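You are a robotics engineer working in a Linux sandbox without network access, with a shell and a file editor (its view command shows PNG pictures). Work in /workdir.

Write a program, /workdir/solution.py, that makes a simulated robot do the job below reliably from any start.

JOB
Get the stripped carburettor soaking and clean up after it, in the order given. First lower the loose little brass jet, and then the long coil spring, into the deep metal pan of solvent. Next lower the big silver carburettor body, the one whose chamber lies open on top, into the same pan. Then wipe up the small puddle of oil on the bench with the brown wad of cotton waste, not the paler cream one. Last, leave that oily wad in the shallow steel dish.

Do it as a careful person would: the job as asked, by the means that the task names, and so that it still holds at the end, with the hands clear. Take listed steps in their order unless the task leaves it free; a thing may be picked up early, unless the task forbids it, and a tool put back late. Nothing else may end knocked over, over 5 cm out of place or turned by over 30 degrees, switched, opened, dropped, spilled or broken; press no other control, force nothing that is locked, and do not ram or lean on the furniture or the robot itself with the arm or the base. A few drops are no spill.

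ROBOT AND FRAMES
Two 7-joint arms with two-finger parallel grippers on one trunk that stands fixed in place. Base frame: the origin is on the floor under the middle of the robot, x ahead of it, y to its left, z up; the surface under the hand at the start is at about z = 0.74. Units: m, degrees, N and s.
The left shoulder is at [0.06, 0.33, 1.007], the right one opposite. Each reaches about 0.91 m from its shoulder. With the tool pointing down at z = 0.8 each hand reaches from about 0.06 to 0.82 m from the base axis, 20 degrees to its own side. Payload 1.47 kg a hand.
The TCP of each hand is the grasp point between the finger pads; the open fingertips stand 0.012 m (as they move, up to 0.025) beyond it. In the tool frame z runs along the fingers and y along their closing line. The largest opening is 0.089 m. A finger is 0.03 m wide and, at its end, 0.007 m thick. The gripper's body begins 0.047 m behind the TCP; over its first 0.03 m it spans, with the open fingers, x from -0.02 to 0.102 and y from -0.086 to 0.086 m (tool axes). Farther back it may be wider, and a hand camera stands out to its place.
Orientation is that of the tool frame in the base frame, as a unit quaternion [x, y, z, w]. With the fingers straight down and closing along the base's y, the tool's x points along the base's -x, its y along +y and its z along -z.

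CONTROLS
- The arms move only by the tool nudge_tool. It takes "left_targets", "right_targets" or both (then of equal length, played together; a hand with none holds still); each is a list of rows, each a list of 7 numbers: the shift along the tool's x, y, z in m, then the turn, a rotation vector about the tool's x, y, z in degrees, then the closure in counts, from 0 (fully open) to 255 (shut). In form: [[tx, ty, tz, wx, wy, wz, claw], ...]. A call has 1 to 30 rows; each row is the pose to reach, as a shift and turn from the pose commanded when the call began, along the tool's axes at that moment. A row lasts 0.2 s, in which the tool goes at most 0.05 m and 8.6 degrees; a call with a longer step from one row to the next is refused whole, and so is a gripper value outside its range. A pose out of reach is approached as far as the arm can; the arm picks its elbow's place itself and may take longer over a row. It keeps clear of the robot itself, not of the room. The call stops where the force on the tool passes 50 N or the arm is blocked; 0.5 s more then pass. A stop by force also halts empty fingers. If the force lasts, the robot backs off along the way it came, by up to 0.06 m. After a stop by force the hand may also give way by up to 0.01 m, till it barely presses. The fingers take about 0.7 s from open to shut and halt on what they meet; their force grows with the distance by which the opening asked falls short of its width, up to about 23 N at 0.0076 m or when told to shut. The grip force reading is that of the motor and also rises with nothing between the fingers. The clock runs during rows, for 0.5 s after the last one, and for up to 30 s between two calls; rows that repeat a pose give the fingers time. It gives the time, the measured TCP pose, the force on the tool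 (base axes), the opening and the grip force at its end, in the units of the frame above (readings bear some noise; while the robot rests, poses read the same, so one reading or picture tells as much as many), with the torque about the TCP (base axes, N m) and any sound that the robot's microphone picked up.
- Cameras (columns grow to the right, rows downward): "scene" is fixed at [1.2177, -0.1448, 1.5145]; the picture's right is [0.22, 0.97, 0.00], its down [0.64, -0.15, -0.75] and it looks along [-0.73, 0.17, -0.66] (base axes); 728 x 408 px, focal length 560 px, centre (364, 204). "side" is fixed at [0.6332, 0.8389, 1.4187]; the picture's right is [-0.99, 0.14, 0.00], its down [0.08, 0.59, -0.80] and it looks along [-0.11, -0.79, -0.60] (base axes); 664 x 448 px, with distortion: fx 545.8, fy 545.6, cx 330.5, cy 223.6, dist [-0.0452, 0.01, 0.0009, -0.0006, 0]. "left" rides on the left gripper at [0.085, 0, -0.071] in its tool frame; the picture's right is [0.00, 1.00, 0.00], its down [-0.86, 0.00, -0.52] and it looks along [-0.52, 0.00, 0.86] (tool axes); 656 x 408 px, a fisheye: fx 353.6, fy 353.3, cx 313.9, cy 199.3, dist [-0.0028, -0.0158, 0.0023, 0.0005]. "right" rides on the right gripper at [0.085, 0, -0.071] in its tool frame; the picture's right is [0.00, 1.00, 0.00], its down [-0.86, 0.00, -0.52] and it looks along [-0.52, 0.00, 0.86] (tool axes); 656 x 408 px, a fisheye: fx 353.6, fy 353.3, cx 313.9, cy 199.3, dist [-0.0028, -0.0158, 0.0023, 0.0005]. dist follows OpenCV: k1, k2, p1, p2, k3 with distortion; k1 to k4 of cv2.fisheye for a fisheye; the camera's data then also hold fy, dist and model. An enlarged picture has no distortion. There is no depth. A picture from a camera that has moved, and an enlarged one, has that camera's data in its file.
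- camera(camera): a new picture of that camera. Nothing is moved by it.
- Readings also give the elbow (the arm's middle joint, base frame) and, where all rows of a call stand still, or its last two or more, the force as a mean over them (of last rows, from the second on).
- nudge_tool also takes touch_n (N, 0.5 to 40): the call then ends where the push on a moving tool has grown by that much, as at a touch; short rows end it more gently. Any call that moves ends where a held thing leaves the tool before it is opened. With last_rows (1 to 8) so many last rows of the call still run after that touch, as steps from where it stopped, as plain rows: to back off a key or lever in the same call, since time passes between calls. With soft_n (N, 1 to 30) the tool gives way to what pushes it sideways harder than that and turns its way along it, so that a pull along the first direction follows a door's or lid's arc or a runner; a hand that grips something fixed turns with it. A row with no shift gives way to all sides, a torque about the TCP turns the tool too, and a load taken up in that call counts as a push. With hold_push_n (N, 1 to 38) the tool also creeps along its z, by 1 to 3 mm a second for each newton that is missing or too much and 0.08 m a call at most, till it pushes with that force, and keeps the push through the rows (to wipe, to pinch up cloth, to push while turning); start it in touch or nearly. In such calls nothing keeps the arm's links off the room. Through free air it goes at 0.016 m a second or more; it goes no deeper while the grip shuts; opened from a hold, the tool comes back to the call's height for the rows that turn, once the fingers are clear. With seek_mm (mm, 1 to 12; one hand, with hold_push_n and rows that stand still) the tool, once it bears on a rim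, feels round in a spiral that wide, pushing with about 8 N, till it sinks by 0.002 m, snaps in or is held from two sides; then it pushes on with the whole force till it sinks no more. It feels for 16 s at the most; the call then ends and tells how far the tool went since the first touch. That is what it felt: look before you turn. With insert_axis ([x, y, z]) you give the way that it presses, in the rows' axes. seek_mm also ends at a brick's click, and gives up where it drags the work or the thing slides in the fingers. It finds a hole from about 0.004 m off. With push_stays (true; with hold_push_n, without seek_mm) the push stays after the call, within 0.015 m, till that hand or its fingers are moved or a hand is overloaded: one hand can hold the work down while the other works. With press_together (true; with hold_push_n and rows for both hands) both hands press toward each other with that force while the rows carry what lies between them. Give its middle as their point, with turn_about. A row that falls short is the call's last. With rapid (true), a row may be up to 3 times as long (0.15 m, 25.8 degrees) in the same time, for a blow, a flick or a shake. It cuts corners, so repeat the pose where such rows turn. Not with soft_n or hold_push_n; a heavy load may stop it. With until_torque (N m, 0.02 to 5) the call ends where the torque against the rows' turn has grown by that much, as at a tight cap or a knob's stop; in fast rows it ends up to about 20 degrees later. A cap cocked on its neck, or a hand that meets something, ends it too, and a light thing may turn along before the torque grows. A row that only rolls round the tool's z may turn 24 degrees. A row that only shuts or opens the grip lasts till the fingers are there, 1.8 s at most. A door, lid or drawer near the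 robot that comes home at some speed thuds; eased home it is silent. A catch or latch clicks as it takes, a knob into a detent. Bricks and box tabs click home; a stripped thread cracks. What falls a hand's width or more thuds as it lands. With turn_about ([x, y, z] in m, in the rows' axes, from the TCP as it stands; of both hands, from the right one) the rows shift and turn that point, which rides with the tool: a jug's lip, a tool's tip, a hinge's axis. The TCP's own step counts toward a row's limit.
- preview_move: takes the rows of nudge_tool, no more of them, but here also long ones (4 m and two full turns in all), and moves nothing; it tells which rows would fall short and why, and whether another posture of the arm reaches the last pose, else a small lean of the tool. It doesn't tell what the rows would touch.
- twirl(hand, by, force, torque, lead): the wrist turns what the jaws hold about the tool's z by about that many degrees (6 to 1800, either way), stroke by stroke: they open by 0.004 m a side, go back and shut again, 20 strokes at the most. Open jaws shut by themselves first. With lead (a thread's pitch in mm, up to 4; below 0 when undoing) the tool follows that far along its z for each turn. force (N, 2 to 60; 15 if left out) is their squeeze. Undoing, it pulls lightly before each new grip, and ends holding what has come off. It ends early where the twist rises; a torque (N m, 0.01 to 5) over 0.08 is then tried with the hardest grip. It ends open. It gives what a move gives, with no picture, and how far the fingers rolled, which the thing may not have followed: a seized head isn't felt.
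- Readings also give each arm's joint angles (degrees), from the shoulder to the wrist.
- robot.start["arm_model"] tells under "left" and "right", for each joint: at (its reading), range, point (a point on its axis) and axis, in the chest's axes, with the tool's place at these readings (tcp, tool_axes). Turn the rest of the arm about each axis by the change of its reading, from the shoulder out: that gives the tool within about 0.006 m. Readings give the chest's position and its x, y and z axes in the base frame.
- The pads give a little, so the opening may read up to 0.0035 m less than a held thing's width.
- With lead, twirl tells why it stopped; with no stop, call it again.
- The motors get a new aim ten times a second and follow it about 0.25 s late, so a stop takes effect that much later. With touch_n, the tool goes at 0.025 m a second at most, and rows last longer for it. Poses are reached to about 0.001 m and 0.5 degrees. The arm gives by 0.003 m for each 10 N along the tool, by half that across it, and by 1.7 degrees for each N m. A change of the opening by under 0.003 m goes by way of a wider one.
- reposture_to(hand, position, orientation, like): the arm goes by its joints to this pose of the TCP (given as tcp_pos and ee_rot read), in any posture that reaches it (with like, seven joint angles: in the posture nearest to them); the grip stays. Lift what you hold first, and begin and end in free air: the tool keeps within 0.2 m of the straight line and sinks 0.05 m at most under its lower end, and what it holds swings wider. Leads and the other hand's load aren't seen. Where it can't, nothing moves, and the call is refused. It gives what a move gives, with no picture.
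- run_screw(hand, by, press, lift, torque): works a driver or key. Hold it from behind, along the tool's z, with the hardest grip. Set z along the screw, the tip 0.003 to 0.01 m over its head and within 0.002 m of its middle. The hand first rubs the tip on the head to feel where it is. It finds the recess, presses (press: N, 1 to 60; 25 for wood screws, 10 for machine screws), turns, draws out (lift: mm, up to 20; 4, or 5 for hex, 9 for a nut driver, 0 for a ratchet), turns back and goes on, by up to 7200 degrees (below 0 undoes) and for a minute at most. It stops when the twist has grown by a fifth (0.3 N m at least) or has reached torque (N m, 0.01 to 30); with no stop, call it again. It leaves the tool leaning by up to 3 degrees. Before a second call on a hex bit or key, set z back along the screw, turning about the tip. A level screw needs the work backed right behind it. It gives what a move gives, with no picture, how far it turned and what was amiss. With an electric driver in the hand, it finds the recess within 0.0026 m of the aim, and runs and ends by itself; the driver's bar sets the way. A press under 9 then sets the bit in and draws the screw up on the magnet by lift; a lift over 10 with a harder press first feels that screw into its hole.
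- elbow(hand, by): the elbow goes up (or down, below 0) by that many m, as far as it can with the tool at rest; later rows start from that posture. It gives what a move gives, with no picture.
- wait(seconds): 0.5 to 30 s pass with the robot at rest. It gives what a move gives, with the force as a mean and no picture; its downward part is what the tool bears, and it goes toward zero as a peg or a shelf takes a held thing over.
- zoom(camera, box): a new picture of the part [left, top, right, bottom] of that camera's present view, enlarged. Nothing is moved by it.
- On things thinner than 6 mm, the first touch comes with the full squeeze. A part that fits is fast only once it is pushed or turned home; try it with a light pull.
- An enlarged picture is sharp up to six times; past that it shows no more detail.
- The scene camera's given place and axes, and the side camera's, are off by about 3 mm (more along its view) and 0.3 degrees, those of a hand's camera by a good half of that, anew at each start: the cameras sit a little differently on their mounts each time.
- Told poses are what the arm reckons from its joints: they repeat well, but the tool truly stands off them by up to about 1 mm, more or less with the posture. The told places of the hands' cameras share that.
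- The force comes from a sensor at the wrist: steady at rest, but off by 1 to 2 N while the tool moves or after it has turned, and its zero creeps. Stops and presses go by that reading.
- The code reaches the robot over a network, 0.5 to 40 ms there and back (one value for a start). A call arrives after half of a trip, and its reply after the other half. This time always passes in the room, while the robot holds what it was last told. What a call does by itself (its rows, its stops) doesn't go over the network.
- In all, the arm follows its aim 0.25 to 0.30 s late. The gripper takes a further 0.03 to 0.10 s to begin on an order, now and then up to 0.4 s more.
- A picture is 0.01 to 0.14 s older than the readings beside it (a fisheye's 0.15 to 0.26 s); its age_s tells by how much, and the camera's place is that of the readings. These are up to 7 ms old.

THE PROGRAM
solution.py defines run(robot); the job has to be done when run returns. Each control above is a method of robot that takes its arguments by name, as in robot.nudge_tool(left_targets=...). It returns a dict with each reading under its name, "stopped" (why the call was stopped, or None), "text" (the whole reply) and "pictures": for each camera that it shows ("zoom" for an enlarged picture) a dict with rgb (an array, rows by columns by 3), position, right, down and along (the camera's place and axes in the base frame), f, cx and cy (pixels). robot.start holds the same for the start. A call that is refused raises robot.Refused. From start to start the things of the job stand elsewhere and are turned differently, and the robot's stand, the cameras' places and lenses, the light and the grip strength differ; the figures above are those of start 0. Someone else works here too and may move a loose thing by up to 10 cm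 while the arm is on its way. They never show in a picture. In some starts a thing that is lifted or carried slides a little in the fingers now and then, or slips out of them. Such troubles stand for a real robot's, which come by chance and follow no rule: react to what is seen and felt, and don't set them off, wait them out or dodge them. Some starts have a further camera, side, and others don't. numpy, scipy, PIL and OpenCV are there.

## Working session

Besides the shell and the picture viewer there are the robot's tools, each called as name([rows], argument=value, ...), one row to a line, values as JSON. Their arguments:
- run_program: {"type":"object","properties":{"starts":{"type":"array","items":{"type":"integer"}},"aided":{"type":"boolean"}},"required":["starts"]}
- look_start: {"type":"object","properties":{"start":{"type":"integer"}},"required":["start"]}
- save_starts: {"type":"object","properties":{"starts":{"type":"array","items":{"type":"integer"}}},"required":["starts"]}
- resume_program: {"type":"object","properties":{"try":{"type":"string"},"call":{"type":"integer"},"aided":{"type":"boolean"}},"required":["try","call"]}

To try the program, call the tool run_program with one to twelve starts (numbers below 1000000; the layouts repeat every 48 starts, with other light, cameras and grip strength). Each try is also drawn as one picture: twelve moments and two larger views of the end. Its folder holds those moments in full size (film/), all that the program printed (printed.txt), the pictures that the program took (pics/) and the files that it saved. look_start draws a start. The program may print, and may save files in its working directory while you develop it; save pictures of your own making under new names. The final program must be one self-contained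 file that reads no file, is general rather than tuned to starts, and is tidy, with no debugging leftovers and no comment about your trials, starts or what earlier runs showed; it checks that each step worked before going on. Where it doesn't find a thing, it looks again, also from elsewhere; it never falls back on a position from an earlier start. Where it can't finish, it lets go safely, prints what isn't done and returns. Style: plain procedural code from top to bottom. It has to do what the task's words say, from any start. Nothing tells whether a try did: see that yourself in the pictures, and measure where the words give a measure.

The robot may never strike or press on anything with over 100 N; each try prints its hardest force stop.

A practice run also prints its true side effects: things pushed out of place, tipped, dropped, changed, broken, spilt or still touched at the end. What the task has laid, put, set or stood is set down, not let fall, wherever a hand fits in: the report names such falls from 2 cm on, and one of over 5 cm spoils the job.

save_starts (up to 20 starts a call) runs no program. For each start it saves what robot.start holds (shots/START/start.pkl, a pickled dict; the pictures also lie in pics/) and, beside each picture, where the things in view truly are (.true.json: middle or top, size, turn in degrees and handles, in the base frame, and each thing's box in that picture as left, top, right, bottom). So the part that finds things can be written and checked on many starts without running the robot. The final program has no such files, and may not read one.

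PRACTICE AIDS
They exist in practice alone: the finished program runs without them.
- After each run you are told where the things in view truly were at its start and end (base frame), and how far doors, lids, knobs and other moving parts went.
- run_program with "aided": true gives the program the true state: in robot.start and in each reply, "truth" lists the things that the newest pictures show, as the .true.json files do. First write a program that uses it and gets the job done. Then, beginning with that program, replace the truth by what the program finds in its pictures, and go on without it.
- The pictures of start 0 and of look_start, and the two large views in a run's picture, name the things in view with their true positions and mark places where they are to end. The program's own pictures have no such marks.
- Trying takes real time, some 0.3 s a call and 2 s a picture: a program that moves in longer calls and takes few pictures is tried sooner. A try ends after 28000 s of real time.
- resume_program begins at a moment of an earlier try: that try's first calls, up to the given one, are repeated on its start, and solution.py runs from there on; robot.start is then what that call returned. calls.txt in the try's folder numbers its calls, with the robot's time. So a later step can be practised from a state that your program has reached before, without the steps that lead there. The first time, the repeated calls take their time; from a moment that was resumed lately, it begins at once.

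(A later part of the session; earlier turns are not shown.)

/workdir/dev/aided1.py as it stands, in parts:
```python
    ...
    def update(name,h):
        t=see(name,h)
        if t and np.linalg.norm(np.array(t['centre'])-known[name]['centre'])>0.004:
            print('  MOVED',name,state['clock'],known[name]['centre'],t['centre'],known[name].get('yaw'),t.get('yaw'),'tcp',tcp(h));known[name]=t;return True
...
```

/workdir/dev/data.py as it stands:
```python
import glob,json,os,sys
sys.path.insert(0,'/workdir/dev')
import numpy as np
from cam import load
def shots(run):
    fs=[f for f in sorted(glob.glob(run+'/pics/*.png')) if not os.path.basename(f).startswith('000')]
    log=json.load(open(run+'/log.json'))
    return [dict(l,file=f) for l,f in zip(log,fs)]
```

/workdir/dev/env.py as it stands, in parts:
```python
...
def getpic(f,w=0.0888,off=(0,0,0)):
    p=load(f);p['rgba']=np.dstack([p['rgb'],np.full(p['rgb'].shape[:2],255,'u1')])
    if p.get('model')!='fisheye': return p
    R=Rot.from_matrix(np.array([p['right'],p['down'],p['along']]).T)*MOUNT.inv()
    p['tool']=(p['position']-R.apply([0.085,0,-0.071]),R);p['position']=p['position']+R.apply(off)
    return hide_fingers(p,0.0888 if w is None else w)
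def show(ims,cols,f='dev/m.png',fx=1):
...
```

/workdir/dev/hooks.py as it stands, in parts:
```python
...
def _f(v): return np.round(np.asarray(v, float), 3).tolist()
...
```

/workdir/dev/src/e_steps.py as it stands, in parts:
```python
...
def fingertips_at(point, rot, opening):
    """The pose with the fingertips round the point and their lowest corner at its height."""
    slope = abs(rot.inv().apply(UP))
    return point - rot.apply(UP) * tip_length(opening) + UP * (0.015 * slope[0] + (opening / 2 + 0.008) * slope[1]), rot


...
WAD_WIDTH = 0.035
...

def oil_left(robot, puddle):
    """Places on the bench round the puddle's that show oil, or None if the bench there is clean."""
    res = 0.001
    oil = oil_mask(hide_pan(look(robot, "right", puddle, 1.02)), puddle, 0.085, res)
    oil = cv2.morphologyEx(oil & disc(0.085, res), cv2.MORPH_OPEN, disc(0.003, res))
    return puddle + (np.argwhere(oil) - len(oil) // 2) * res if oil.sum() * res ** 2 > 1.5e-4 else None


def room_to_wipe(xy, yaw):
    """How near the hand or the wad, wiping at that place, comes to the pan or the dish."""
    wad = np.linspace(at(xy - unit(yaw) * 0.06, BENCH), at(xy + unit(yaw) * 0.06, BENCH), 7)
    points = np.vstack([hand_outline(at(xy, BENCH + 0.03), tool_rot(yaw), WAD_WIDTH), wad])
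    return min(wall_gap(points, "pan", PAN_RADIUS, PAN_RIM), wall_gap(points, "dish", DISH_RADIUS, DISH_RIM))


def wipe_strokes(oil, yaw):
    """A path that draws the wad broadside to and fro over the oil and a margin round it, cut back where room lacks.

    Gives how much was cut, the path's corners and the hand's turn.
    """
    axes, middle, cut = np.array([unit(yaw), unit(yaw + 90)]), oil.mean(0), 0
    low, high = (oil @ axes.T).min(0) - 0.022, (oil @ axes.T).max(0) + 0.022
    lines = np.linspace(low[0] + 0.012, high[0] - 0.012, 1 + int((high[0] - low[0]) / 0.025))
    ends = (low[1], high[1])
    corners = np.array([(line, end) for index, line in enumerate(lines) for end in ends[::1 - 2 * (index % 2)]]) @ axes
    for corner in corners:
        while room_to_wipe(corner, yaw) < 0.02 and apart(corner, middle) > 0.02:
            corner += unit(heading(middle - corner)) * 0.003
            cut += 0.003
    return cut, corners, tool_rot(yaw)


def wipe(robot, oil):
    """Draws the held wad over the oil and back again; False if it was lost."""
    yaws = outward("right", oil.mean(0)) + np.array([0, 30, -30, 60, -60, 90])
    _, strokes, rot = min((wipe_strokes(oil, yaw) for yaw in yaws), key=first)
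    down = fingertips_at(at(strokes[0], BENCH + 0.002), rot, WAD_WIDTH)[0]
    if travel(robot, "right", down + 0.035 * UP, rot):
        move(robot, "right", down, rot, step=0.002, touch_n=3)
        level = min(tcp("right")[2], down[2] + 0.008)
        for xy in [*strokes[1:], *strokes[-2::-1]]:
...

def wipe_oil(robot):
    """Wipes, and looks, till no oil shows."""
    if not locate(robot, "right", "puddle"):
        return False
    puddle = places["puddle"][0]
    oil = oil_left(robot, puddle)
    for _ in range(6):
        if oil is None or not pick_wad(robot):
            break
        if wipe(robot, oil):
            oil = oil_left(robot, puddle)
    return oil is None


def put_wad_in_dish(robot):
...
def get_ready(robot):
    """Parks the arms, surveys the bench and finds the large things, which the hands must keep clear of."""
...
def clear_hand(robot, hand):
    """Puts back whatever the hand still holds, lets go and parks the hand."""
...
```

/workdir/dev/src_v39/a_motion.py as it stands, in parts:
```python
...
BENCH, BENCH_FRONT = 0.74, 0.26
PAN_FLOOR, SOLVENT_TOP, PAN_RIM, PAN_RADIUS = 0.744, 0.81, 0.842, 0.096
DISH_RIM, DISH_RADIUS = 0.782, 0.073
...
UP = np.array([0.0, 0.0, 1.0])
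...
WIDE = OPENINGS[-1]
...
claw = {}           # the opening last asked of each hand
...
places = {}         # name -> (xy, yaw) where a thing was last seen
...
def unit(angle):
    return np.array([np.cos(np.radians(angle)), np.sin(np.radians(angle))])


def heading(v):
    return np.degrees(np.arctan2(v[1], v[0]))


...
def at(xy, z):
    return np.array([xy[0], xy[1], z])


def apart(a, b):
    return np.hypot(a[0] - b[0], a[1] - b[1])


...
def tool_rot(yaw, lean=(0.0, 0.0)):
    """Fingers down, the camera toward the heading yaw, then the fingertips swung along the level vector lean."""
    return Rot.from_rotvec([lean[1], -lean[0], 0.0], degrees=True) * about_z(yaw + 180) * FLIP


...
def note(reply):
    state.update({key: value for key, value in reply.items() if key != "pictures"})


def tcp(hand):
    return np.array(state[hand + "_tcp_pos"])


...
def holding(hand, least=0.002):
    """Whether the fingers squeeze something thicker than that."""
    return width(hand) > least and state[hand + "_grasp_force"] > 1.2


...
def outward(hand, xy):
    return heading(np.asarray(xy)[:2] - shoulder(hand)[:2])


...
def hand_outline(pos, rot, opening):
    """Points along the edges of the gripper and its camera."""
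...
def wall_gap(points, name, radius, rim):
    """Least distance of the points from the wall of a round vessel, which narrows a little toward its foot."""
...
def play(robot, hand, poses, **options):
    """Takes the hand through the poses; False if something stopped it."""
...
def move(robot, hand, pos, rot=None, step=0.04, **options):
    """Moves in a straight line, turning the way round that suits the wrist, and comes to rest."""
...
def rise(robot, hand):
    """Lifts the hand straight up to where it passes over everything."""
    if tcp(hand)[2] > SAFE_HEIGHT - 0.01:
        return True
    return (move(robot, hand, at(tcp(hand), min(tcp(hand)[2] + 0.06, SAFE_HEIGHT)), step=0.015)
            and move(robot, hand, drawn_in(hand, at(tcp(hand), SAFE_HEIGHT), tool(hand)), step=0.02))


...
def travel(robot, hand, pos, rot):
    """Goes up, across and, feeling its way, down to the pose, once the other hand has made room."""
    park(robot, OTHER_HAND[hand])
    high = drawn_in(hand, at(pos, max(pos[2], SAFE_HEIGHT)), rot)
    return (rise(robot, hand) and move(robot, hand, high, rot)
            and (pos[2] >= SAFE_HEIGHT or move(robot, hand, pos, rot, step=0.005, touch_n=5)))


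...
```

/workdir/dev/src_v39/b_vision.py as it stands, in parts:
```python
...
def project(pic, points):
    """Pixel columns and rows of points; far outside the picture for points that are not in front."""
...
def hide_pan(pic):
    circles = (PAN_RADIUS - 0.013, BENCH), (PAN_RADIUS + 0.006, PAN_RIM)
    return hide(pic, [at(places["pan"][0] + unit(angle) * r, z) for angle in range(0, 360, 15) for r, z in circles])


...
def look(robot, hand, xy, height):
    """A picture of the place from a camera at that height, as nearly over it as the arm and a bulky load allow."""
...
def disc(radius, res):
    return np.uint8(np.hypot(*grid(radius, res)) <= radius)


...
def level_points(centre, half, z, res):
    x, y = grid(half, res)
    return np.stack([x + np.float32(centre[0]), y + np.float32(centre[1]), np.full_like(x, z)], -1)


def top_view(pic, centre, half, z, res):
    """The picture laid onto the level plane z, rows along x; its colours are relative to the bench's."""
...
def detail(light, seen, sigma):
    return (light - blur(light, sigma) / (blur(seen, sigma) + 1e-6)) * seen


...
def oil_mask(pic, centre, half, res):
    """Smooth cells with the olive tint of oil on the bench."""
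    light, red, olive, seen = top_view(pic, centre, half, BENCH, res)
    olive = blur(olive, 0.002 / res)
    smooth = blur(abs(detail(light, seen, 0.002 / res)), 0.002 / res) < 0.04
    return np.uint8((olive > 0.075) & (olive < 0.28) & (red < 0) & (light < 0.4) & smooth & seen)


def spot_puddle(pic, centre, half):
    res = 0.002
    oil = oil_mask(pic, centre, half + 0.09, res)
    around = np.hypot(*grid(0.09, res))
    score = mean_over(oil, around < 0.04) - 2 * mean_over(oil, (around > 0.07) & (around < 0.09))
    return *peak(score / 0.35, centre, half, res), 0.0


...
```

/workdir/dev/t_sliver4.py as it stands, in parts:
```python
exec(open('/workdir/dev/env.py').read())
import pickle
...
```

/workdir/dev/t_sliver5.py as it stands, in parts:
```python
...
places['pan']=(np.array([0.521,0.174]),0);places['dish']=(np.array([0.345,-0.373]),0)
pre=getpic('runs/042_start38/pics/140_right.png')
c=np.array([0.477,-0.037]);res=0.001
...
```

```bash
cd /workdir && cat dev/build.sh; ls dev | tr '\n' ' '; ls -t dev/exp*.py | head -3; echo; cat dev/hooks.py 2>/dev/null | head -120; cat $(ls -t dev/exp*.py | head -1)
```

```text
#!/bin/bash
# usage: build.sh [final | extra files]
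cd /workdir
if [ "$1" = final ]; then cat dev/src/*.py > solution.py; else cat dev/src/*.py dev/hooks.py "$@" > solution.py; fi
python3 -c "import solution" && wc -l solution.py
aided1.py build.sh cam.py carb.py chk_pan.py chk_puddle.py data.py data1.py data2.py dbg.py ed.py env.py ev1.py ev2.py ev3.py ev4.py ev5.py events.sh exp10.py exp11.py exp12.py exp13.py exp14.py exp15.py exp2.py exp3.py exp4.py exp5.py exp6.py exp7.py exp8.py exp9.py final_v41.py fit1.py hooks.py kin.py lib0.py m.png m1.png m26.png m30.png m_pan.png m_scene_0.png m_scene_12.png m_scene_18.png m_scene_6.png model.py model_views.py mont.py motion.py oil.py pics.py reach.py src src_v25 src_v27 src_v34 src_v39 st1.py t.py t2.py t3.py t_sliver.py t_sliver2.py t_sliver3.py t_sliver4.py t_sliver5.py truth.py vis0.py wipe_cases.pkl dev/exp9.py
dev/exp15.py
dev/exp14.py



# ======== development hooks (never in the final program)
import json as _json, inspect as _inspect
_run = run
def _f(v): return np.round(np.asarray(v, float), 3).tolist()
def run(robot):
    out = open('trace.txt', 'w'); log = []; known = {t['name']: t for t in robot.start.get('truth', [])}
    def say(*a): print(f"{state.get('clock', 0):6.1f}", *a, file=out, flush=True)
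    globals()['say'] = say; globals()['known'] = known
    def stack(): return '>'.join(f.function for f in _inspect.stack(0)[::-1] if f.function in globals() and f.function not in ('run', 'play', 'snap'))
    def wrap_spot(name, fn):
        def g(pic, centre, half, *a):
            r = fn(pic, centre, half, *a); say('  spot', name, half, round(r[0], 2), _f(r[1]), round(float(r[2]))); return r
        return g
    for k in ('pan', 'dish', 'jet', 'spring', 'carburettor', 'wad', 'puddle'): globals()['spot_' + k] = wrap_spot(k, globals()['spot_' + k])
    globals()['spot_flange'] = wrap_spot('flange', spot_flange)
    class R:
        start = robot.start; Refused = robot.Refused; n = 0
        def __getattr__(s, k):
            def call(**a):
                r = getattr(robot, k)(**a); R.n += 1
                for t in r.get('truth') or []: known[t['name']] = t
                if k in ('camera', 'zoom'):
                    log.append(dict(tag='survey' if 'survey' in stack() else stack(), w=state.get(a['camera'] + '_grip_width'), known=dict(known), call=R.n, off={h: _f(v * 1000) for h, v in mount_error.items()}))
                    _json.dump(log, open('log.json', 'w')); say(R.n, k, a['camera'], stack())
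                elif 'stopped' in r:
                    h = a.get('hand') or ('left' if 'left_targets' in a else 'right')
                    odd = [f'{x}={r[x]}' for x in r if 'reach' in x or x == 'heard' and r[x]]
                    say(R.n, stack(), h[0], _f(r[h + '_tcp_pos']), 'w', r[h + '_grip_width'], 'g', r[h + '_grasp_force'], 'F', r[h + '_wrist_force'], *odd, ('STOP ' + r['stopped'][:60]) if r['stopped'] else '')
                return r
            return call
    globals().get('dev_run', _run)(R())


# dev only: tumble the carburettor on purpose, then let the real code pick it up again
def dev_run(robot):
    import os
    rng = np.random.default_rng(int(abs(robot.start['left_tcp_pos'][0]) * 1e4) + SEED)
    note(robot.start); claw.update(left=WIDE, right=WIDE)
    assert get_ready(robot)
    def truth():
        t = known['stripped carburettor']; return f"{t['centre']} yaw {t['yaw']} tilt {t['tilt']}"
    for k in range(ROUNDS):
        claw['left'] = claw['right'] = WIDE
        if not locate(robot, 'left', 'carburettor'): print('not found'); return
        centre, grips, flange = study_carburettor(robot)
        true0 = known['stripped carburettor']['centre']; plan = plan_carry(centre, grips)
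        if not plan: print(k, truth(), 'no plan', len(grips)); return
        hand, grip, stop, inside = plan
        ok = take_carburettor(robot, hand, grip, flange)
        msg = f"{k} {truth()} err {_f(centre - true0)} {hand[0]} {'in' if inside else 'fetch'} w {grip['width']:.3f} ok {ok}"
        if ok:
            z = tcp(hand)[2]
            a = move(robot, hand, tcp(hand) + LOW_LIFT * UP, step=0.004) and grip_holds(hand, grip) and carry(robot, hand, grip, stop[0] + LOW_LIFT * UP, stop[1])
            if a and inside:
                b = carry(robot, hand, grip, stop[0] + 0.10 * UP, stop[1]); robot.camera(camera=hand)
                msg += f" high {b} w {width(hand)} {truth()}"
                y, l = yaw_and_lean(hand, tcp(hand), tool(hand))
                move(robot, hand, tcp(hand) - rng.uniform(0.03, 0.06) * UP, tool_rot(y, l * 0.3 + unit(rng.uniform(0, 360)) * 25), step=0.015)
                set_grip(robot, hand, WIDE); robot.wait(seconds=2)
            else:
                msg += f" low {a} w {width(hand)}"
                put_down(robot, hand, (at(tcp(hand), z), tool(hand)))
            places['carburettor'] = tcp(hand)[:2], 0.0
            release(robot, hand, grip)
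        print(msg)
    print('soak', soak_carburettor(robot), truth())
SEED, ROUNDS = 1, 3
```

```bash
cd /workdir && cp -r dev/src dev/src_v41 && python3 - <<'EOF'
f='dev/src/e_steps.py';s=open(f).read()
a=s.index('def oil_left(');b=s.index('def wipe_oil(')
new='''def oil_left(robot, puddle):
    """Places round the puddle's that show oil, by its tint or by white glints on a thin streak; else None."""
    half, res = 0.085, 0.001
    pic = hide_pan(look(robot, "right", puddle, 1.02))
    oil = cv2.morphologyEx(oil_mask(pic, puddle, half, res) & disc(half, res), cv2.MORPH_OPEN, disc(0.003, res))
    if oil.sum() * res ** 2 < 1.5e-4:
        light, red, olive, seen = top_view(pic, puddle, half, BENCH, res)
        oil = (detail(light, seen, 2) > 0.15) & (olive + 1.6 * red < -0.05) & (disc(half, res) > 0)
    return puddle + (np.argwhere(oil) - len(oil) // 2) * res if oil.sum() > 3 else None


def with_room(xy, yaw):
    """The place, moved away from the pan and the dish till the wiping hand and the wad clear them."""
    wad = np.linspace(at(unit(yaw) * -0.06, BENCH), at(unit(yaw) * 0.06, BENCH), 7)
    points = np.vstack([hand_outline((BENCH + 0.027) * UP, tool_rot(yaw), WAD_WIDTH), wad])
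    for name, radius, rim in (("pan", PAN_RADIUS, PAN_RIM), ("dish", DISH_RADIUS, DISH_RIM)):
        while wall_gap(points + at(xy, 0), name, radius, rim) < 0.012:
            xy = xy + unit(heading(xy - places[name][0])) * 0.002
    return xy


def wipe_strokes(oil, yaw):
    """Strokes that draw the wad broadside to and fro over the oil and a margin round it, bent where room lacks.

    Gives how far they were bent, the strokes and the hand's turn.
    """
    axes = np.array([unit(yaw), unit(yaw + 90)])
    low, high = (oil @ axes.T).min(0) - 0.022, (oil @ axes.T).max(0) + 0.022
    lines = np.linspace(low[0] + 0.012, high[0] - 0.012, 1 + int((high[0] - low[0]) / 0.025))
    ends = (low[1], high[1])
    corners = np.array([(line, end) for index, line in enumerate(lines) for end in ends[::1 - 2 * (index % 2)]]) @ axes
    straight = [np.linspace(a, b, 2 + int(apart(a, b) / 0.008)) for a, b in zip(corners, corners[1:])]
    strokes = [np.array([with_room(xy, yaw) for xy in stroke]) for stroke in straight]
    return apart(np.vstack(strokes).T, np.vstack(straight).T).sum(), strokes, tool_rot(yaw)


def wipe(robot, oil):
    """Draws the held wad over the oil and back again; False if it was lost."""
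    yaws = outward("right", oil.mean(0)) + np.array([0, 30, -30, 60, -60, 90, -90])
    _, strokes, rot = min((wipe_strokes(oil, yaw) for yaw in yaws), key=first)
    down = fingertips_at(at(strokes[0][0], BENCH + 0.002), rot, WAD_WIDTH)[0]
    if travel(robot, "right", down + 0.035 * UP, rot):
        move(robot, "right", down, rot, step=0.002, touch_n=3)
        level = min(tcp("right")[2], down[2] + 0.008)
        for stroke in strokes + [stroke[::-1] for stroke in reversed(strokes)]:
            poses = [(at(xy, level), rot) for xy in (*stroke[1:], stroke[-1])]
            if not (holding("right") and play(robot, "right", poses)):
                break
        rise(robot, "right")
    if not holding("right"):
        places["wad"] = tcp("right")[:2], 0.0
    return holding("right")


'''
open(f,'w').write(s[:a]+new+s[b:])
EOF
cat > dev/t_sliver6.py <<'EOF'
exec(open('/workdir/dev/env.py').read())
pre=getpic('runs/042_start38/pics/140_right.png')
c=np.array([0.477,-0.037]);res=0.001
places['pan']=(np.array([0.521,0.174]),0);places['dish']=(np.array([0.345,-0.373]),0)
m=oil_mask(hide_pan(pre),c,0.085,res);m=cv2.morphologyEx(m&disc(0.085,res),cv2.MORPH_OPEN,disc(0.003,res))
oil=c+(np.argwhere(m)-len(m)//2)*res
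out=heading(c-np.array([0.06,-0.33]))
sl=c+np.array([[-0.025,0.052],[-0.01,0.054],[0,0.059]])
ims=[]
def draw(o,strokes,txt):
    a=np.zeros((300,300,3),'u1');P=lambda p:(int(150+(p[1]-c[1])*1000),int(150+(p[0]-c[0])*1000))
    for p in o: cv2.circle(a,P(p),1,(0,120,0),-1)
    cv2.circle(a,P(places['pan'][0]),96,(200,200,200),1)
    if apart(places['dish'][0],c)<0.3: cv2.circle(a,P(places['dish'][0]),73,(200,200,200),1)
    cv2.polylines(a,[np.array([P(p) for p in np.vstack(strokes)])],False,(255,255,0),1)
    cv2.putText(a,txt,(2,14),cv2.FONT_HERSHEY_SIMPLEX,0.45,(255,255,255),1);return a
for pan,dish in (([0.521,0.174],[0.345,-0.373]),([0.477,0.155],[0.37,-0.19]),([0.60,0.13],[0.345,-0.373])):
  places['pan']=(np.array(pan),0);places['dish']=(np.array(dish),0)
  for o in (oil,sl):
    t=time.process_time();R=[]
    for d in (0,30,-30,60,-60,90,-90):
        cut,st,_=wipe_strokes(o,out+d);path=np.vstack(st)
        far=spatial.distance.cdist(o,np.linspace(path[:-1],path[1:],4).reshape(-1,2)).min(1).max()
        R.append((cut,d,far,np.linalg.norm(np.diff(path,axis=0),axis=1).max(),st))
    print(pan,len(o),'%.1fs'%(time.process_time()-t),[(r[1],round(r[0],2),round(r[2],3),round(r[3],3)) for r in R])
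    b=min(R,key=first);ims.append(draw(o,b[4],f'd {b[1]} far {b[2]:.3f}'))
show(ims,6)
EOF
python3 dev/t_sliver6.py | sed 's/np.float64//g'
```

```text
[0.521, 0.174] 5781 1.3s [(0, (0.92), (0.026), (0.01)), (30, (1.86), (0.054), (0.011)), (-30, (0.8), (0.011), (0.01)), (60, (1.89), (0.047), (0.012)), (-60, (0.57), (0.015), (0.01)), (90, (0.6), (0.012), (0.009)), (-90, (0.4), (0.012), (0.008))]
[0.521, 0.174] 3 0.4s [(0, (0.85), (0.024), (0.01)), (30, (1.69), (0.057), (0.012)), (-30, (0.3), (0.014), (0.008)), (60, (0.85), (0.05), (0.011)), (-60, (0.51), (0.018), (0.009)), (90, (0.41), (0.009), (0.008)), (-90, (0.37), (0.009), (0.008))]
[0.477, 0.155] 5781 1.6s [(0, (1.66), (0.031), (0.01)), (30, (3.14), (0.072), (0.015)), (-30, (2.11), (0.038), (0.011)), (60, (4.09), (0.079), (0.013)), (-60, (1.3), (0.035), (0.012)), (90, (2.3), (0.049), (0.014)), (-90, (1.05), (0.026), (0.011))]
[0.477, 0.155] 3 0.6s [(0, (1.15), (0.035), (0.01)), (30, (2.46), (0.07), (0.015)), (-30, (1.13), (0.041), (0.011)), (60, (1.81), (0.082), (0.014)), (-60, (1.2), (0.036), (0.011)), (90, (1.69), (0.049), (0.012)), (-90, (1.0), (0.03), (0.01))]
[0.6, 0.13] 5781 1.3s [(0, (1.68), (0.053), (0.011)), (30, (2.33), (0.052), (0.012)), (-30, (1.43), (0.02), (0.01)), (60, (1.28), (0.013), (0.011)), (-60, (0.9), (0.012), (0.01)), (90, (0.57), (0.012), (0.008)), (-90, (0.66), (0.015), (0.008))]
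[0.6, 0.13] 3 0.3s [(0, (1.25), (0.052), (0.011)), (30, (1.03), (0.042), (0.011)), (-30, (0.6), (0.025), (0.008)), (60, (0.11), (0.01), (0.008)), (-60, (0.2), (0.01), (0.008)), (90, (0.37), (0.011), (0.009)), (-90, (0.37), (0.011), (0.009))]
```

View /workdir/dev/m.png

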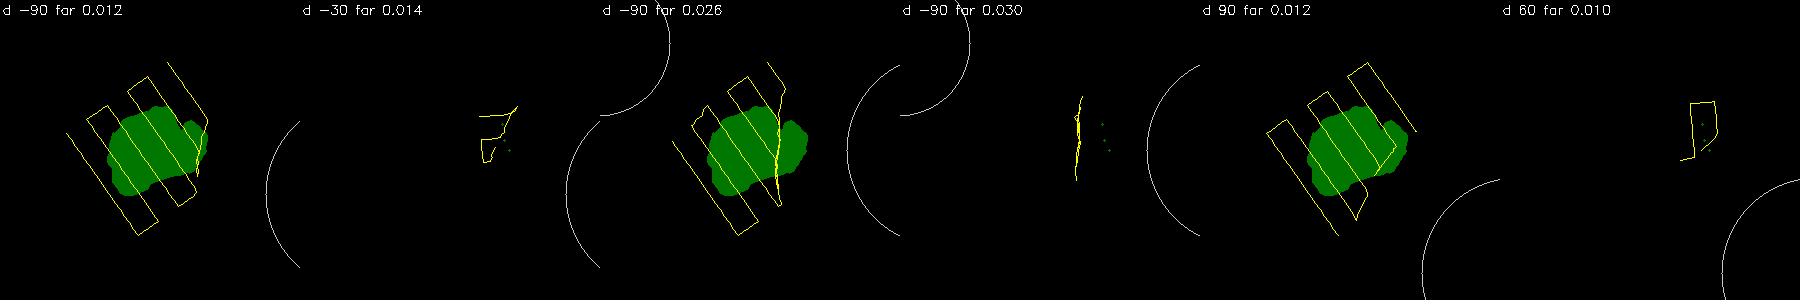

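```bash
cd /workdir && cat > dev/exp16.py <<'EOF'


# dev only: wiping alone; the first wipe is made too small so that remnants are left
def dev_run(robot):
    note(robot.start); claw.update(left=WIDE, right=WIDE)
    assert get_ready(robot)
    real, real_left, n = wipe, oil_left, [0]
    def small(robot, oil):
        n[0] += 1
        if n[0] == 1: oil = oil.mean(0) + (oil - oil.mean(0)) * 0.3
        return real(robot, oil)
    def told(robot, puddle):
        r = real_left(robot, puddle)
        print('oil', None if r is None else (len(r), _f(r.min(0) - puddle), _f(r.max(0) - puddle)))
        return r
    globals().update(wipe=small, oil_left=told)
    print('wiped', wipe_oil(robot), n, 'dish', put_wad_in_dish(robot))
    clear_hand(robot, 'right')
EOF
dev/build.sh dev/exp16.py
```

```text
1338 solution.py
```

run_program(starts=[38,86,34,33,26,41])

```text
start 38: the program ran to its end; ended at 166 s after 91 calls; force stops 0; side effects: none; picture: runs/043_start38/film.png
truly, at the start (base frame, m): main jet middle [0.346, -0.01, 0.743], turned -90.0 degrees; wash pan middle [0.521, 0.174, 0.791], turned -33.0 degrees; slide spring middle [0.356, 0.339, 0.748], turned 95.0 degrees; stripped carburettor middle [0.763, 0.244, 0.785], turned 130.0 degrees; oily cotton waste middle [0.667, -0.084, 0.756]; steel parts dish middle [0.345, -0.373, 0.761], turned -43.0 degrees
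truly, at the end (base frame, m): main jet middle [0.346, -0.01, 0.743], turned -90.0 degrees; wash pan middle [0.521, 0.174, 0.791], turned -33.0 degrees; slide spring middle [0.356, 0.339, 0.748], turned 95.0 degrees; stripped carburettor middle [0.763, 0.244, 0.785], turned 130.0 degrees; oily cotton waste middle [0.341, -0.369, 0.77]; steel parts dish middle [0.345, -0.373, 0.761], turned -43.0 degrees; sweet wrapper middle [0.533, 0.609, 0.74], its own corners [[0.511, 0.606, 0.74], [0.549, 0.595, 0.74], [0.555, 0.612, 0.74], [0.516, 0.624, 0.74]], 100% lying open; fallen leaf middle [0.255, 0.692, 0.742], turned -125.0 degrees; big screwdriver middle [0.607, -0.311, 0.753], turned 33.0 degrees; fallen leaf middle [0.32, 0.78, 0.742], turned 153.0 degrees
truly, parts that move: idle screw turns from 0 (shut) to 540 (open) degrees: 180 at the start, 180 to 180 on the way, 180 at the end; choke knob slides from 0 (shut) to 13 (open) mm: 0 at the start, 0 to 0 on the way, 0 at the end; throttle lever turns from 0 (shut) to 75 (open) degrees: -0 at the start, -0 to -0 on the way, -0 at the end
oil (5771, [-0.044, -0.041], [0.043, 0.058])
oil (67, [0.015, 0.032], [0.026, 0.051])
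oil None
wiped True [2] dish True

start 86: the program ran to its end; ended at 169 s after 91 calls; force stops 0; side effects: none; picture: runs/043_start86/film.png
truly, at the start (base frame, m): main jet middle [0.346, -0.01, 0.743], turned -90.0 degrees; wash pan middle [0.521, 0.174, 0.791], turned -33.0 degrees; slide spring middle [0.356, 0.339, 0.748], turned 95.0 degrees; stripped carburettor middle [0.763, 0.244, 0.785], turned 130.0 degrees; oily cotton waste middle [0.667, -0.084, 0.756]; steel parts dish middle [0.345, -0.373, 0.761], turned -43.0 degrees; big screwdriver middle [0.607, -0.311, 0.753], turned 33.0 degrees
truly, at the end (base frame, m): main jet middle [0.346, -0.01, 0.743], turned -90.0 degrees; wash pan middle [0.521, 0.174, 0.791], turned -33.0 degrees; slide spring middle [0.356, 0.339, 0.748], turned 95.0 degrees; stripped carburettor middle [0.763, 0.244, 0.785], turned 130.0 degrees; oily cotton waste middle [0.339, -0.37, 0.77]; steel parts dish middle [0.345, -0.373, 0.761], turned -43.0 degrees; sweet wrapper middle [0.533, 0.609, 0.74], its own corners [[0.511, 0.606, 0.74], [0.549, 0.595, 0.74], [0.555, 0.612, 0.74], [0.517, 0.624, 0.74]], 100% lying open; fallen leaf middle [0.255, 0.692, 0.742], turned -125.0 degrees; big screwdriver middle [0.607, -0.311, 0.753], turned 33.0 degrees; fallen leaf middle [0.32, 0.78, 0.742], turned 153.0 degrees
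truly, parts that move: idle screw turns from 0 (shut) to 540 (open) degrees: 180 at the start, 180 to 180 on the way, 180 at the end; choke knob slides from 0 (shut) to 13 (open) mm: 0 at the start, 0 to 0 on the way, 0 at the end; throttle lever turns from 0 (shut) to 75 (open) degrees: -0 at the start, -0 to -0 on the way, -0 at the end
oil (5728, [-0.042, -0.042], [0.044, 0.057])
oil (54, [0.016, 0.034], [0.026, 0.049])
oil None
wiped True [2] dish True

start 34: the program ran to its end; ended at 149 s after 83 calls; force stops 0; side effects: none; picture: runs/043_start34/film.png
truly, at the start (base frame, m): main jet middle [0.396, -0.06, 0.743], turned -90.0 degrees; wash pan middle [0.55, 0.293, 0.791], turned -78.0 degrees; slide spring middle [0.413, -0.12, 0.748], turned 119.0 degrees; stripped carburettor middle [0.776, 0.28, 0.785], turned -119.0 degrees; oily cotton waste middle [0.717, -0.134, 0.756]; steel parts dish middle [0.419, -0.301, 0.761], turned -27.0 degrees; idle screw middle [0.737, 0.259, 0.819], turned to 180.0 degrees (shut 0.0, open 540.0)
truly, at the end (base frame, m): main jet middle [0.396, -0.06, 0.743], turned -90.0 degrees; wash pan middle [0.55, 0.293, 0.791], turned -78.0 degrees; slide spring middle [0.413, -0.12, 0.748], turned 119.0 degrees; stripped carburettor middle [0.776, 0.28, 0.785], turned -119.0 degrees; oily cotton waste middle [0.414, -0.301, 0.77]; steel parts dish middle [0.419, -0.301, 0.761], turned -27.0 degrees; fallen leaf middle [0.305, 0.642, 0.742], turned -125.0 degrees; pebble middle [0.562, 0.547, 0.742], turned -40.0 degrees; fallen leaf middle [0.37, 0.73, 0.742], turned 153.0 degrees; sweet wrapper middle [0.583, 0.559, 0.74], its own corners [[0.561, 0.556, 0.74], [0.599, 0.545, 0.74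], [0.605, 0.562, 0.74], [0.567, 0.574, 0.74]], 100% lying open; big screwdriver middle [0.656, -0.361, 0.753], turned 33.0 degrees
truly, parts that move: idle screw turns from 0 (shut) to 540 (open) degrees: 180 at the start, 180 to 180 on the way, 180 at the end; throttle lever turns from 0 (shut) to 75 (open) degrees: -0 at the start, -0 to -0 on the way, -0 at the end; choke knob slides from 0 (shut) to 13 (open) mm: 0 at the start, 0 to 0 on the way, 0 at the end
oil (4382, [-0.042, -0.042], [0.034, 0.043])
oil (8, [-0.031, 0.024], [-0.029, 0.027])
oil None
wiped True [2] dish True

start 33: the program ran to its end; ended at 123 s after 70 calls; force stops 0; side effects: none; picture: runs/043_start33/film.png
truly, at the start (base frame, m): main jet middle [0.396, -0.01, 0.743], turned -90.0 degrees; wash pan middle [0.522, 0.279, 0.791], turned -13.0 degrees; slide spring middle [0.275, 0.038, 0.748], turned -69.0 degrees; stripped carburettor middle [0.729, 0.241, 0.785], turned -32.0 degrees; oily cotton waste middle [0.717, -0.084, 0.756]; steel parts dish middle [0.439, -0.322, 0.761], turned 173.0 degrees; choke knob middle [0.7, 0.205, 0.793], slid to 0.0 (shut 0.0, open 0.013)
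truly, at the end (base frame, m): main jet middle [0.396, -0.01, 0.743], turned -90.0 degrees; wash pan middle [0.522, 0.279, 0.791], turned -13.0 degrees; slide spring middle [0.275, 0.038, 0.748], turned -69.0 degrees; stripped carburettor middle [0.729, 0.241, 0.785], turned -32.0 degrees; oily cotton waste middle [0.432, -0.322, 0.77]; steel parts dish middle [0.439, -0.322, 0.761], turned 173.0 degrees; pebble middle [0.562, 0.597, 0.742], turned -40.0 degrees; sweet wrapper middle [0.583, 0.609, 0.74], its own corners [[0.561, 0.606, 0.74], [0.599, 0.595, 0.74], [0.605, 0.612, 0.74], [0.567, 0.624, 0.74]], 100% lying open; fallen leaf middle [0.37, 0.78, 0.742], turned 153.0 degrees; big screwdriver middle [0.657, -0.311, 0.753], turned 33.0 degrees
truly, parts that move: choke knob slides from 0 (shut) to 13 (open) mm: 0 at the start, 0 to 0 on the way, 0 at the end; idle screw turns from 0 (shut) to 540 (open) degrees: 180 at the start, 180 to 180 on the way, 180 at the end; throttle lever turns from 0 (shut) to 75 (open) degrees: -0 at the start, -0 to -0 on the way, -0 at the end
oil (4293, [-0.041, -0.042], [0.034, 0.042])
oil None
wiped True [1] dish True

start 26: the program ran to its end; ended at 157 s after 87 calls; force stops 0; side effects: none; picture: runs/043_start26/film.png
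truly, at the start (base frame, m): main jet middle [0.346, -0.06, 0.743], turned -90.0 degrees; wash pan middle [0.593, 0.217, 0.791], turned 67.0 degrees; slide spring middle [0.307, -0.072, 0.748], turned 96.0 degrees; stripped carburettor middle [0.841, 0.201, 0.785], turned 103.0 degrees; oily cotton waste middle [0.667, -0.134, 0.756]; steel parts dish middle [0.358, -0.431, 0.761], turned -50.0 degrees; big screwdriver middle [0.606, -0.361, 0.753], turned 33.0 degrees
truly, at the end (base frame, m): main jet middle [0.346, -0.06, 0.743], turned -90.0 degrees; wash pan middle [0.593, 0.217, 0.791], turned 67.0 degrees; slide spring middle [0.307, -0.072, 0.748], turned 96.0 degrees; stripped carburettor middle [0.841, 0.201, 0.785], turned 103.0 degrees; oily cotton waste middle [0.353, -0.427, 0.77]; steel parts dish middle [0.358, -0.431, 0.761], turned -50.0 degrees; pebble middle [0.512, 0.547, 0.742], turned -40.0 degrees; sweet wrapper middle [0.533, 0.559, 0.74], its own corners [[0.511, 0.556, 0.74], [0.549, 0.545, 0.74], [0.555, 0.562, 0.74], [0.517, 0.574, 0.74]], 100% lying open; fallen leaf middle [0.255, 0.642, 0.742], turned -125.0 degrees; big screwdriver middle [0.606, -0.361, 0.753], turned 33.0 degrees; fallen leaf middle [0.32, 0.73, 0.742], turned 153.0 degrees
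truly, parts that move: idle screw turns from 0 (shut) to 540 (open) degrees: 180 at the start, 180 to 180 on the way, 180 at the end; throttle lever turns from 0 (shut) to 75 (open) degrees: -0 at the start, -0 to -0 on the way, -0 at the end; choke knob slides from 0 (shut) to 13 (open) mm: 0 at the start, 0 to 0 on the way, 0 at the end
oil (4282, [-0.04, -0.042], [0.036, 0.043])
oil (9, [-0.045, 0.011], [-0.029, 0.021])
oil None
wiped True [2] dish True

start 41: the program ran to its end; ended at 172 s after 95 calls; force stops 0; side effects: none; picture: runs/043_start41/film.png
truly, at the start (base frame, m): main jet middle [0.396, -0.01, 0.743], turned -90.0 degrees; wash pan middle [0.534, 0.358, 0.791], turned -76.0 degrees; slide spring middle [0.381, -0.07, 0.748], turned 92.0 degrees; stripped carburettor middle [0.786, 0.29, 0.785], turned 41.0 degrees; oily cotton waste middle [0.717, -0.084, 0.756]; steel parts dish middle [0.414, -0.384, 0.761], turned 91.0 degrees
truly, at the end (base frame, m): main jet middle [0.396, -0.01, 0.743], turned -90.0 degrees; wash pan middle [0.534, 0.358, 0.791], turned -76.0 degrees; slide spring middle [0.381, -0.07, 0.748], turned 92.0 degrees; stripped carburettor middle [0.786, 0.29, 0.785], turned 41.0 degrees; oily cotton waste middle [0.408, -0.38, 0.77]; steel parts dish middle [0.414, -0.384, 0.761], turned 91.0 degrees; fallen leaf middle [0.305, 0.692, 0.742], turned -125.0 degrees; sweet wrapper middle [0.583, 0.609, 0.74], its own corners [[0.561, 0.606, 0.74], [0.599, 0.595, 0.74], [0.605, 0.612, 0.74], [0.567, 0.624, 0.74]], 100% lying open; fallen leaf middle [0.37, 0.78, 0.742], turned 153.0 degrees; big screwdriver middle [0.657, -0.311, 0.753], turned 33.0 degrees
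truly, parts that move: idle screw turns from 0 (shut) to 540 (open) degrees: 180 at the start, 180 to 180 on the way, 180 at the end; choke knob slides from 0 (shut) to 13 (open) mm: 0 at the start, 0 to 0 on the way, 0 at the end; throttle lever turns from 0 (shut) to 75 (open) degrees: -0 at the start, -0 to -0 on the way, -0 at the end
oil (4245, [-0.041, -0.043], [0.034, 0.041])
oil (13, [-0.036, 0.012], [0.015, 0.046])
oil None
wiped True [2] dish True
```

```bash
cd /workdir && dev/build.sh final && cat > dev/t_sliver7.py <<'EOF'
exec(open('/workdir/dev/env.py').read())
ims=[]
for s in (38,86,34,33,26,41):
    L=[l for l in shots(f'runs/043_start{s}') if 'oil_left' in l['tag'] or 'told' in l['tag']]
    P=[getpic(l['file']) for l in L]
    c=spot_puddle(P[0],P[0]['position'],0.15)[1]
    def view(p):
        u,v=project(p,level_points(c,0.1,BENCH,0.0008))
        a=cv2.remap(p['rgb'],u.astype('f4'),v.astype('f4'),cv2.INTER_LINEAR).astype('f4')
        m=np.median(a.reshape(-1,3),0)
        a=np.clip(128+(a/m*128-128)*2.0,0,255).astype('u1').copy()
        cv2.putText(a,str(s),(4,16),cv2.FONT_HERSHEY_SIMPLEX,0.6,(255,255,0),2)
        return a
    v=[view(p) for p in P]
    ims+=v+[v[0]*0]*(3-len(v))
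show(ims,6)
EOF
python3 dev/t_sliver7.py; grep -n "wipe" runs/043_start38/trace.txt | cut -c1-170 | sed -n 1,50p
```

```text
1287 solution.py
54:  39.6 25 dev_run>wipe_oil>locate>confirm>look>travel>move r [0.446, -0.058, 0.916] w 0.0887 g 0.0 F [0.5, 0.4, 0.2] 
55:  41.6 26 camera right dev_run>wipe_oil>locate>confirm>look
57:  41.6 27 dev_run>wipe_oil>oil_left>look>travel>move r [0.45, -0.058, 0.915] w 0.0887 g 0.1 F [0.2, -0.1, 0.2] 
58:  42.6 28 camera right dev_run>wipe_oil>oil_left>look
59:  42.6 29 dev_run>wipe_oil>pick_wad>locate>confirm>look>travel>move r [0.634, -0.092, 0.916] w 0.0887 g 0.0 F [0.4, 0.6, 0.0] 
60:  44.4 30 camera right dev_run>wipe_oil>pick_wad>locate>confirm>look
62:  44.4 31 dev_run>wipe_oil>pick_wad>hover>travel>move r [0.668, -0.074, 0.9] w 0.0887 g 0.0 F [-0.1, 0.6, 0.3] 
63:  46.3 32 dev_run>wipe_oil>pick_wad>hover>travel>move r [0.669, -0.075, 0.825] w 0.0887 g 0.0 F [0.0, -0.3, 0.0] 
64:  50.2 33 camera right dev_run>wipe_oil>pick_wad>hover
66:  50.2 34 dev_run>wipe_oil>pick_wad>move r [0.669, -0.075, 0.764] w 0.0887 g 0.1 F [-0.1, 0.6, 0.4] 
67:  54.2 35 dev_run>wipe_oil>pick_wad>set_grip r [0.669, -0.076, 0.765] w 0.0615 g 4.2 F [0.2, -0.4, 2.2] 
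68:  55.6 36 dev_run>wipe_oil>pick_wad>set_grip r [0.668, -0.075, 0.766] w 0.0473 g 6.7 F [0.5, 0.0, 2.4] 
69:  56.9 37 dev_run>wipe_oil>pick_wad>set_grip r [0.668, -0.076, 0.766] w 0.038 g 9.7 F [1.1, 0.0, 3.8] 
70:  58.2 38 dev_run>wipe_oil>pick_wad>rise>move r [0.668, -0.075, 0.825] w 0.0377 g 8.7 F [-0.1, 0.3, -0.2] 
71:  60.0 39 dev_run>wipe_oil>pick_wad>rise>move r [0.669, -0.075, 0.899] w 0.0377 g 8.4 F [0.4, 0.4, -0.1] 
72:  61.5 40 dev_run>wipe_oil>wipe>travel>move r [0.435, -0.033, 0.9] w 0.0377 g 8.8 F [0.0, 0.6, -0.1] 
73:  65.0 41 dev_run>wipe_oil>wipe>travel>move r [0.435, -0.032, 0.801] w 0.0377 g 9.1 F [0.0, -0.4, -0.2] 
74:  69.7 42 dev_run>wipe_oil>wipe>move r [0.435, -0.032, 0.768] w 0.0377 g 9.7 F [0.1, -0.3, 1.3] 
75:  74.1 43 dev_run>wipe_oil>wipe r [0.49, 0.007, 0.767] w 0.0377 g 9.9 F [-0.1, -0.5, 1.4] 
76:  76.6 44 dev_run>wipe_oil>wipe r [0.501, -0.008, 0.768] w 0.0377 g 9.5 F [0.1, 0.1, 0.6] 
77:  77.9 45 dev_run>wipe_oil>wipe r [0.445, -0.046, 0.768] w 0.0377 g 8.7 F [0.3, -0.3, 0.4] 
78:  80.5 46 dev_run>wipe_oil>wipe r [0.455, -0.06, 0.768] w 0.0377 g 9.0 F [0.1, 0.1, 0.7] 
79:  81.8 47 dev_run>wipe_oil>wipe r [0.511, -0.021, 0.767] w 0.0377 g 9.3 F [0.1, -0.5, 1.1] 
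80:  84.3 48 dev_run>wipe_oil>wipe r [0.52, -0.035, 0.768] w 0.0377 g 9.3 F [-0.5, 0.3, 0.4] 
81:  85.7 49 dev_run>wipe_oil>wipe r [0.464, -0.075, 0.768] w 0.0377 g 8.7 F [0.6, 0.2, 0.6] 
82:  88.2 50 dev_run>wipe_oil>wipe r [0.521, -0.035, 0.768] w 0.0377 g 9.1 F [0.3, -0.3, 0.4] 
83:  90.7 51 dev_run>wipe_oil>wipe r [0.511, -0.021, 0.768] w 0.0377 g 9.4 F [0.5, -0.4, 0.6] 
84:  92.0 52 dev_run>wipe_oil>wipe r [0.455, -0.061, 0.768] w 0.0377 g 8.9 F [0.8, 0.1, 0.7] 
85:  94.6 53 dev_run>wipe_oil>wipe r [0.444, -0.047, 0.768] w 0.0377 g 9.2 F [0.5, -0.2, 0.6] 
86:  95.9 54 dev_run>wipe_oil>wipe r [0.501, -0.007, 0.767] w 0.0377 g 9.2 F [-0.4, -0.8, 0.7] 
87:  98.4 55 dev_run>wipe_oil>wipe r [0.49, 0.007, 0.768] w 0.0377 g 9.2 F [0.5, -0.3, 0.6] 
88:  99.8 56 dev_run>wipe_oil>wipe r [0.436, -0.033, 0.768] w 0.0377 g 9.2 F [0.5, -0.1, 0.5] 
89: 102.3 57 dev_run>wipe_oil>wipe>rise>move r [0.435, -0.032, 0.827] w 0.0377 g 9.2 F [0.2, 0.1, -0.6] 
90: 103.8 58 dev_run>wipe_oil>wipe>rise>move r [0.436, -0.033, 0.9] w 0.0377 g 9.2 F [-0.2, -0.1, -0.7] 
91: 105.4 59 dev_run>wipe_oil>oil_left>look>travel>move r [0.547, -0.195, 0.915] w 0.0377 g 9.6 F [0.5, -0.1, -0.7] 
92: 108.3 60 camera right dev_run>wipe_oil>oil_left>look
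93: 108.3 61 dev_run>wipe_oil>wipe>travel>move r [0.463, 0.004, 0.901] w 0.0377 g 8.9 F [0.4, -0.1, -0.5] 
94: 111.6 62 dev_run>wipe_oil>wipe>travel>move r [0.464, 0.004, 0.802] w 0.0377 g 9.0 F [-0.2, 0.2, 0.2] 
95: 116.3 63 dev_run>wipe_oil>wipe>move r [0.464, 0.004, 0.768] w 0.0377 g 9.5 F [0.0, 0.0, 0.5] 
96: 120.7 64 dev_run>wipe_oil>wipe r [0.507, 0.008, 0.768] w 0.0377 g 9.1 F [-0.7, -0.2, 0.8] 
97: 123.0 65 dev_run>wipe_oil>wipe r [0.522, 0.012, 0.768] w 0.0377 g 8.8 F [-0.9, -0.1, 0.9] 
98: 124.3 66 dev_run>wipe_oil>wipe r [0.476, -0.012, 0.768] w 0.0377 g 9.1 F [0.0, 0.3, 1.0] 
99: 126.7 67 dev_run>wipe_oil>wipe r [0.487, -0.027, 0.768] w 0.0377 g 9.4 F [-0.5, 0.3, 0.7] 
100: 128.0 68 dev_run>wipe_oil>wipe r [0.534, 0.008, 0.767] w 0.0377 g 9.7 F [-0.8, -0.5, 1.1] 
101: 130.3 69 dev_run>wipe_oil>wipe r [0.487, -0.027, 0.768] w 0.0377 g 8.8 F [0.5, 0.2, 0.2] 
102: 132.7 70 dev_run>wipe_oil>wipe r [0.476, -0.012, 0.768] w 0.0377 g 9.1 F [0.3, -0.1, 0.8] 
103: 134.0 71 dev_run>wipe_oil>wipe r [0.522, 0.012, 0.768] w 0.0377 g 9.2 F [-0.3, -0.6, 0.8] 
104: 136.3 72 dev_run>wipe_oil>wipe r [0.508, 0.009, 0.767] w 0.0377 g 9.1 F [0.6, 0.1, 1.4] 
105: 137.7 73 dev_run>wipe_oil>wipe r [0.464, 0.003, 0.768] w 0.0377 g 9.1 F [-0.1, 0.3, 0.4] 
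106: 140.0 74 dev_run>wipe_oil>wipe>rise>move r [0.464, 0.004, 0.828] w 0.0377 g 8.4 F [0.0, 0.0, -0.6] 
```

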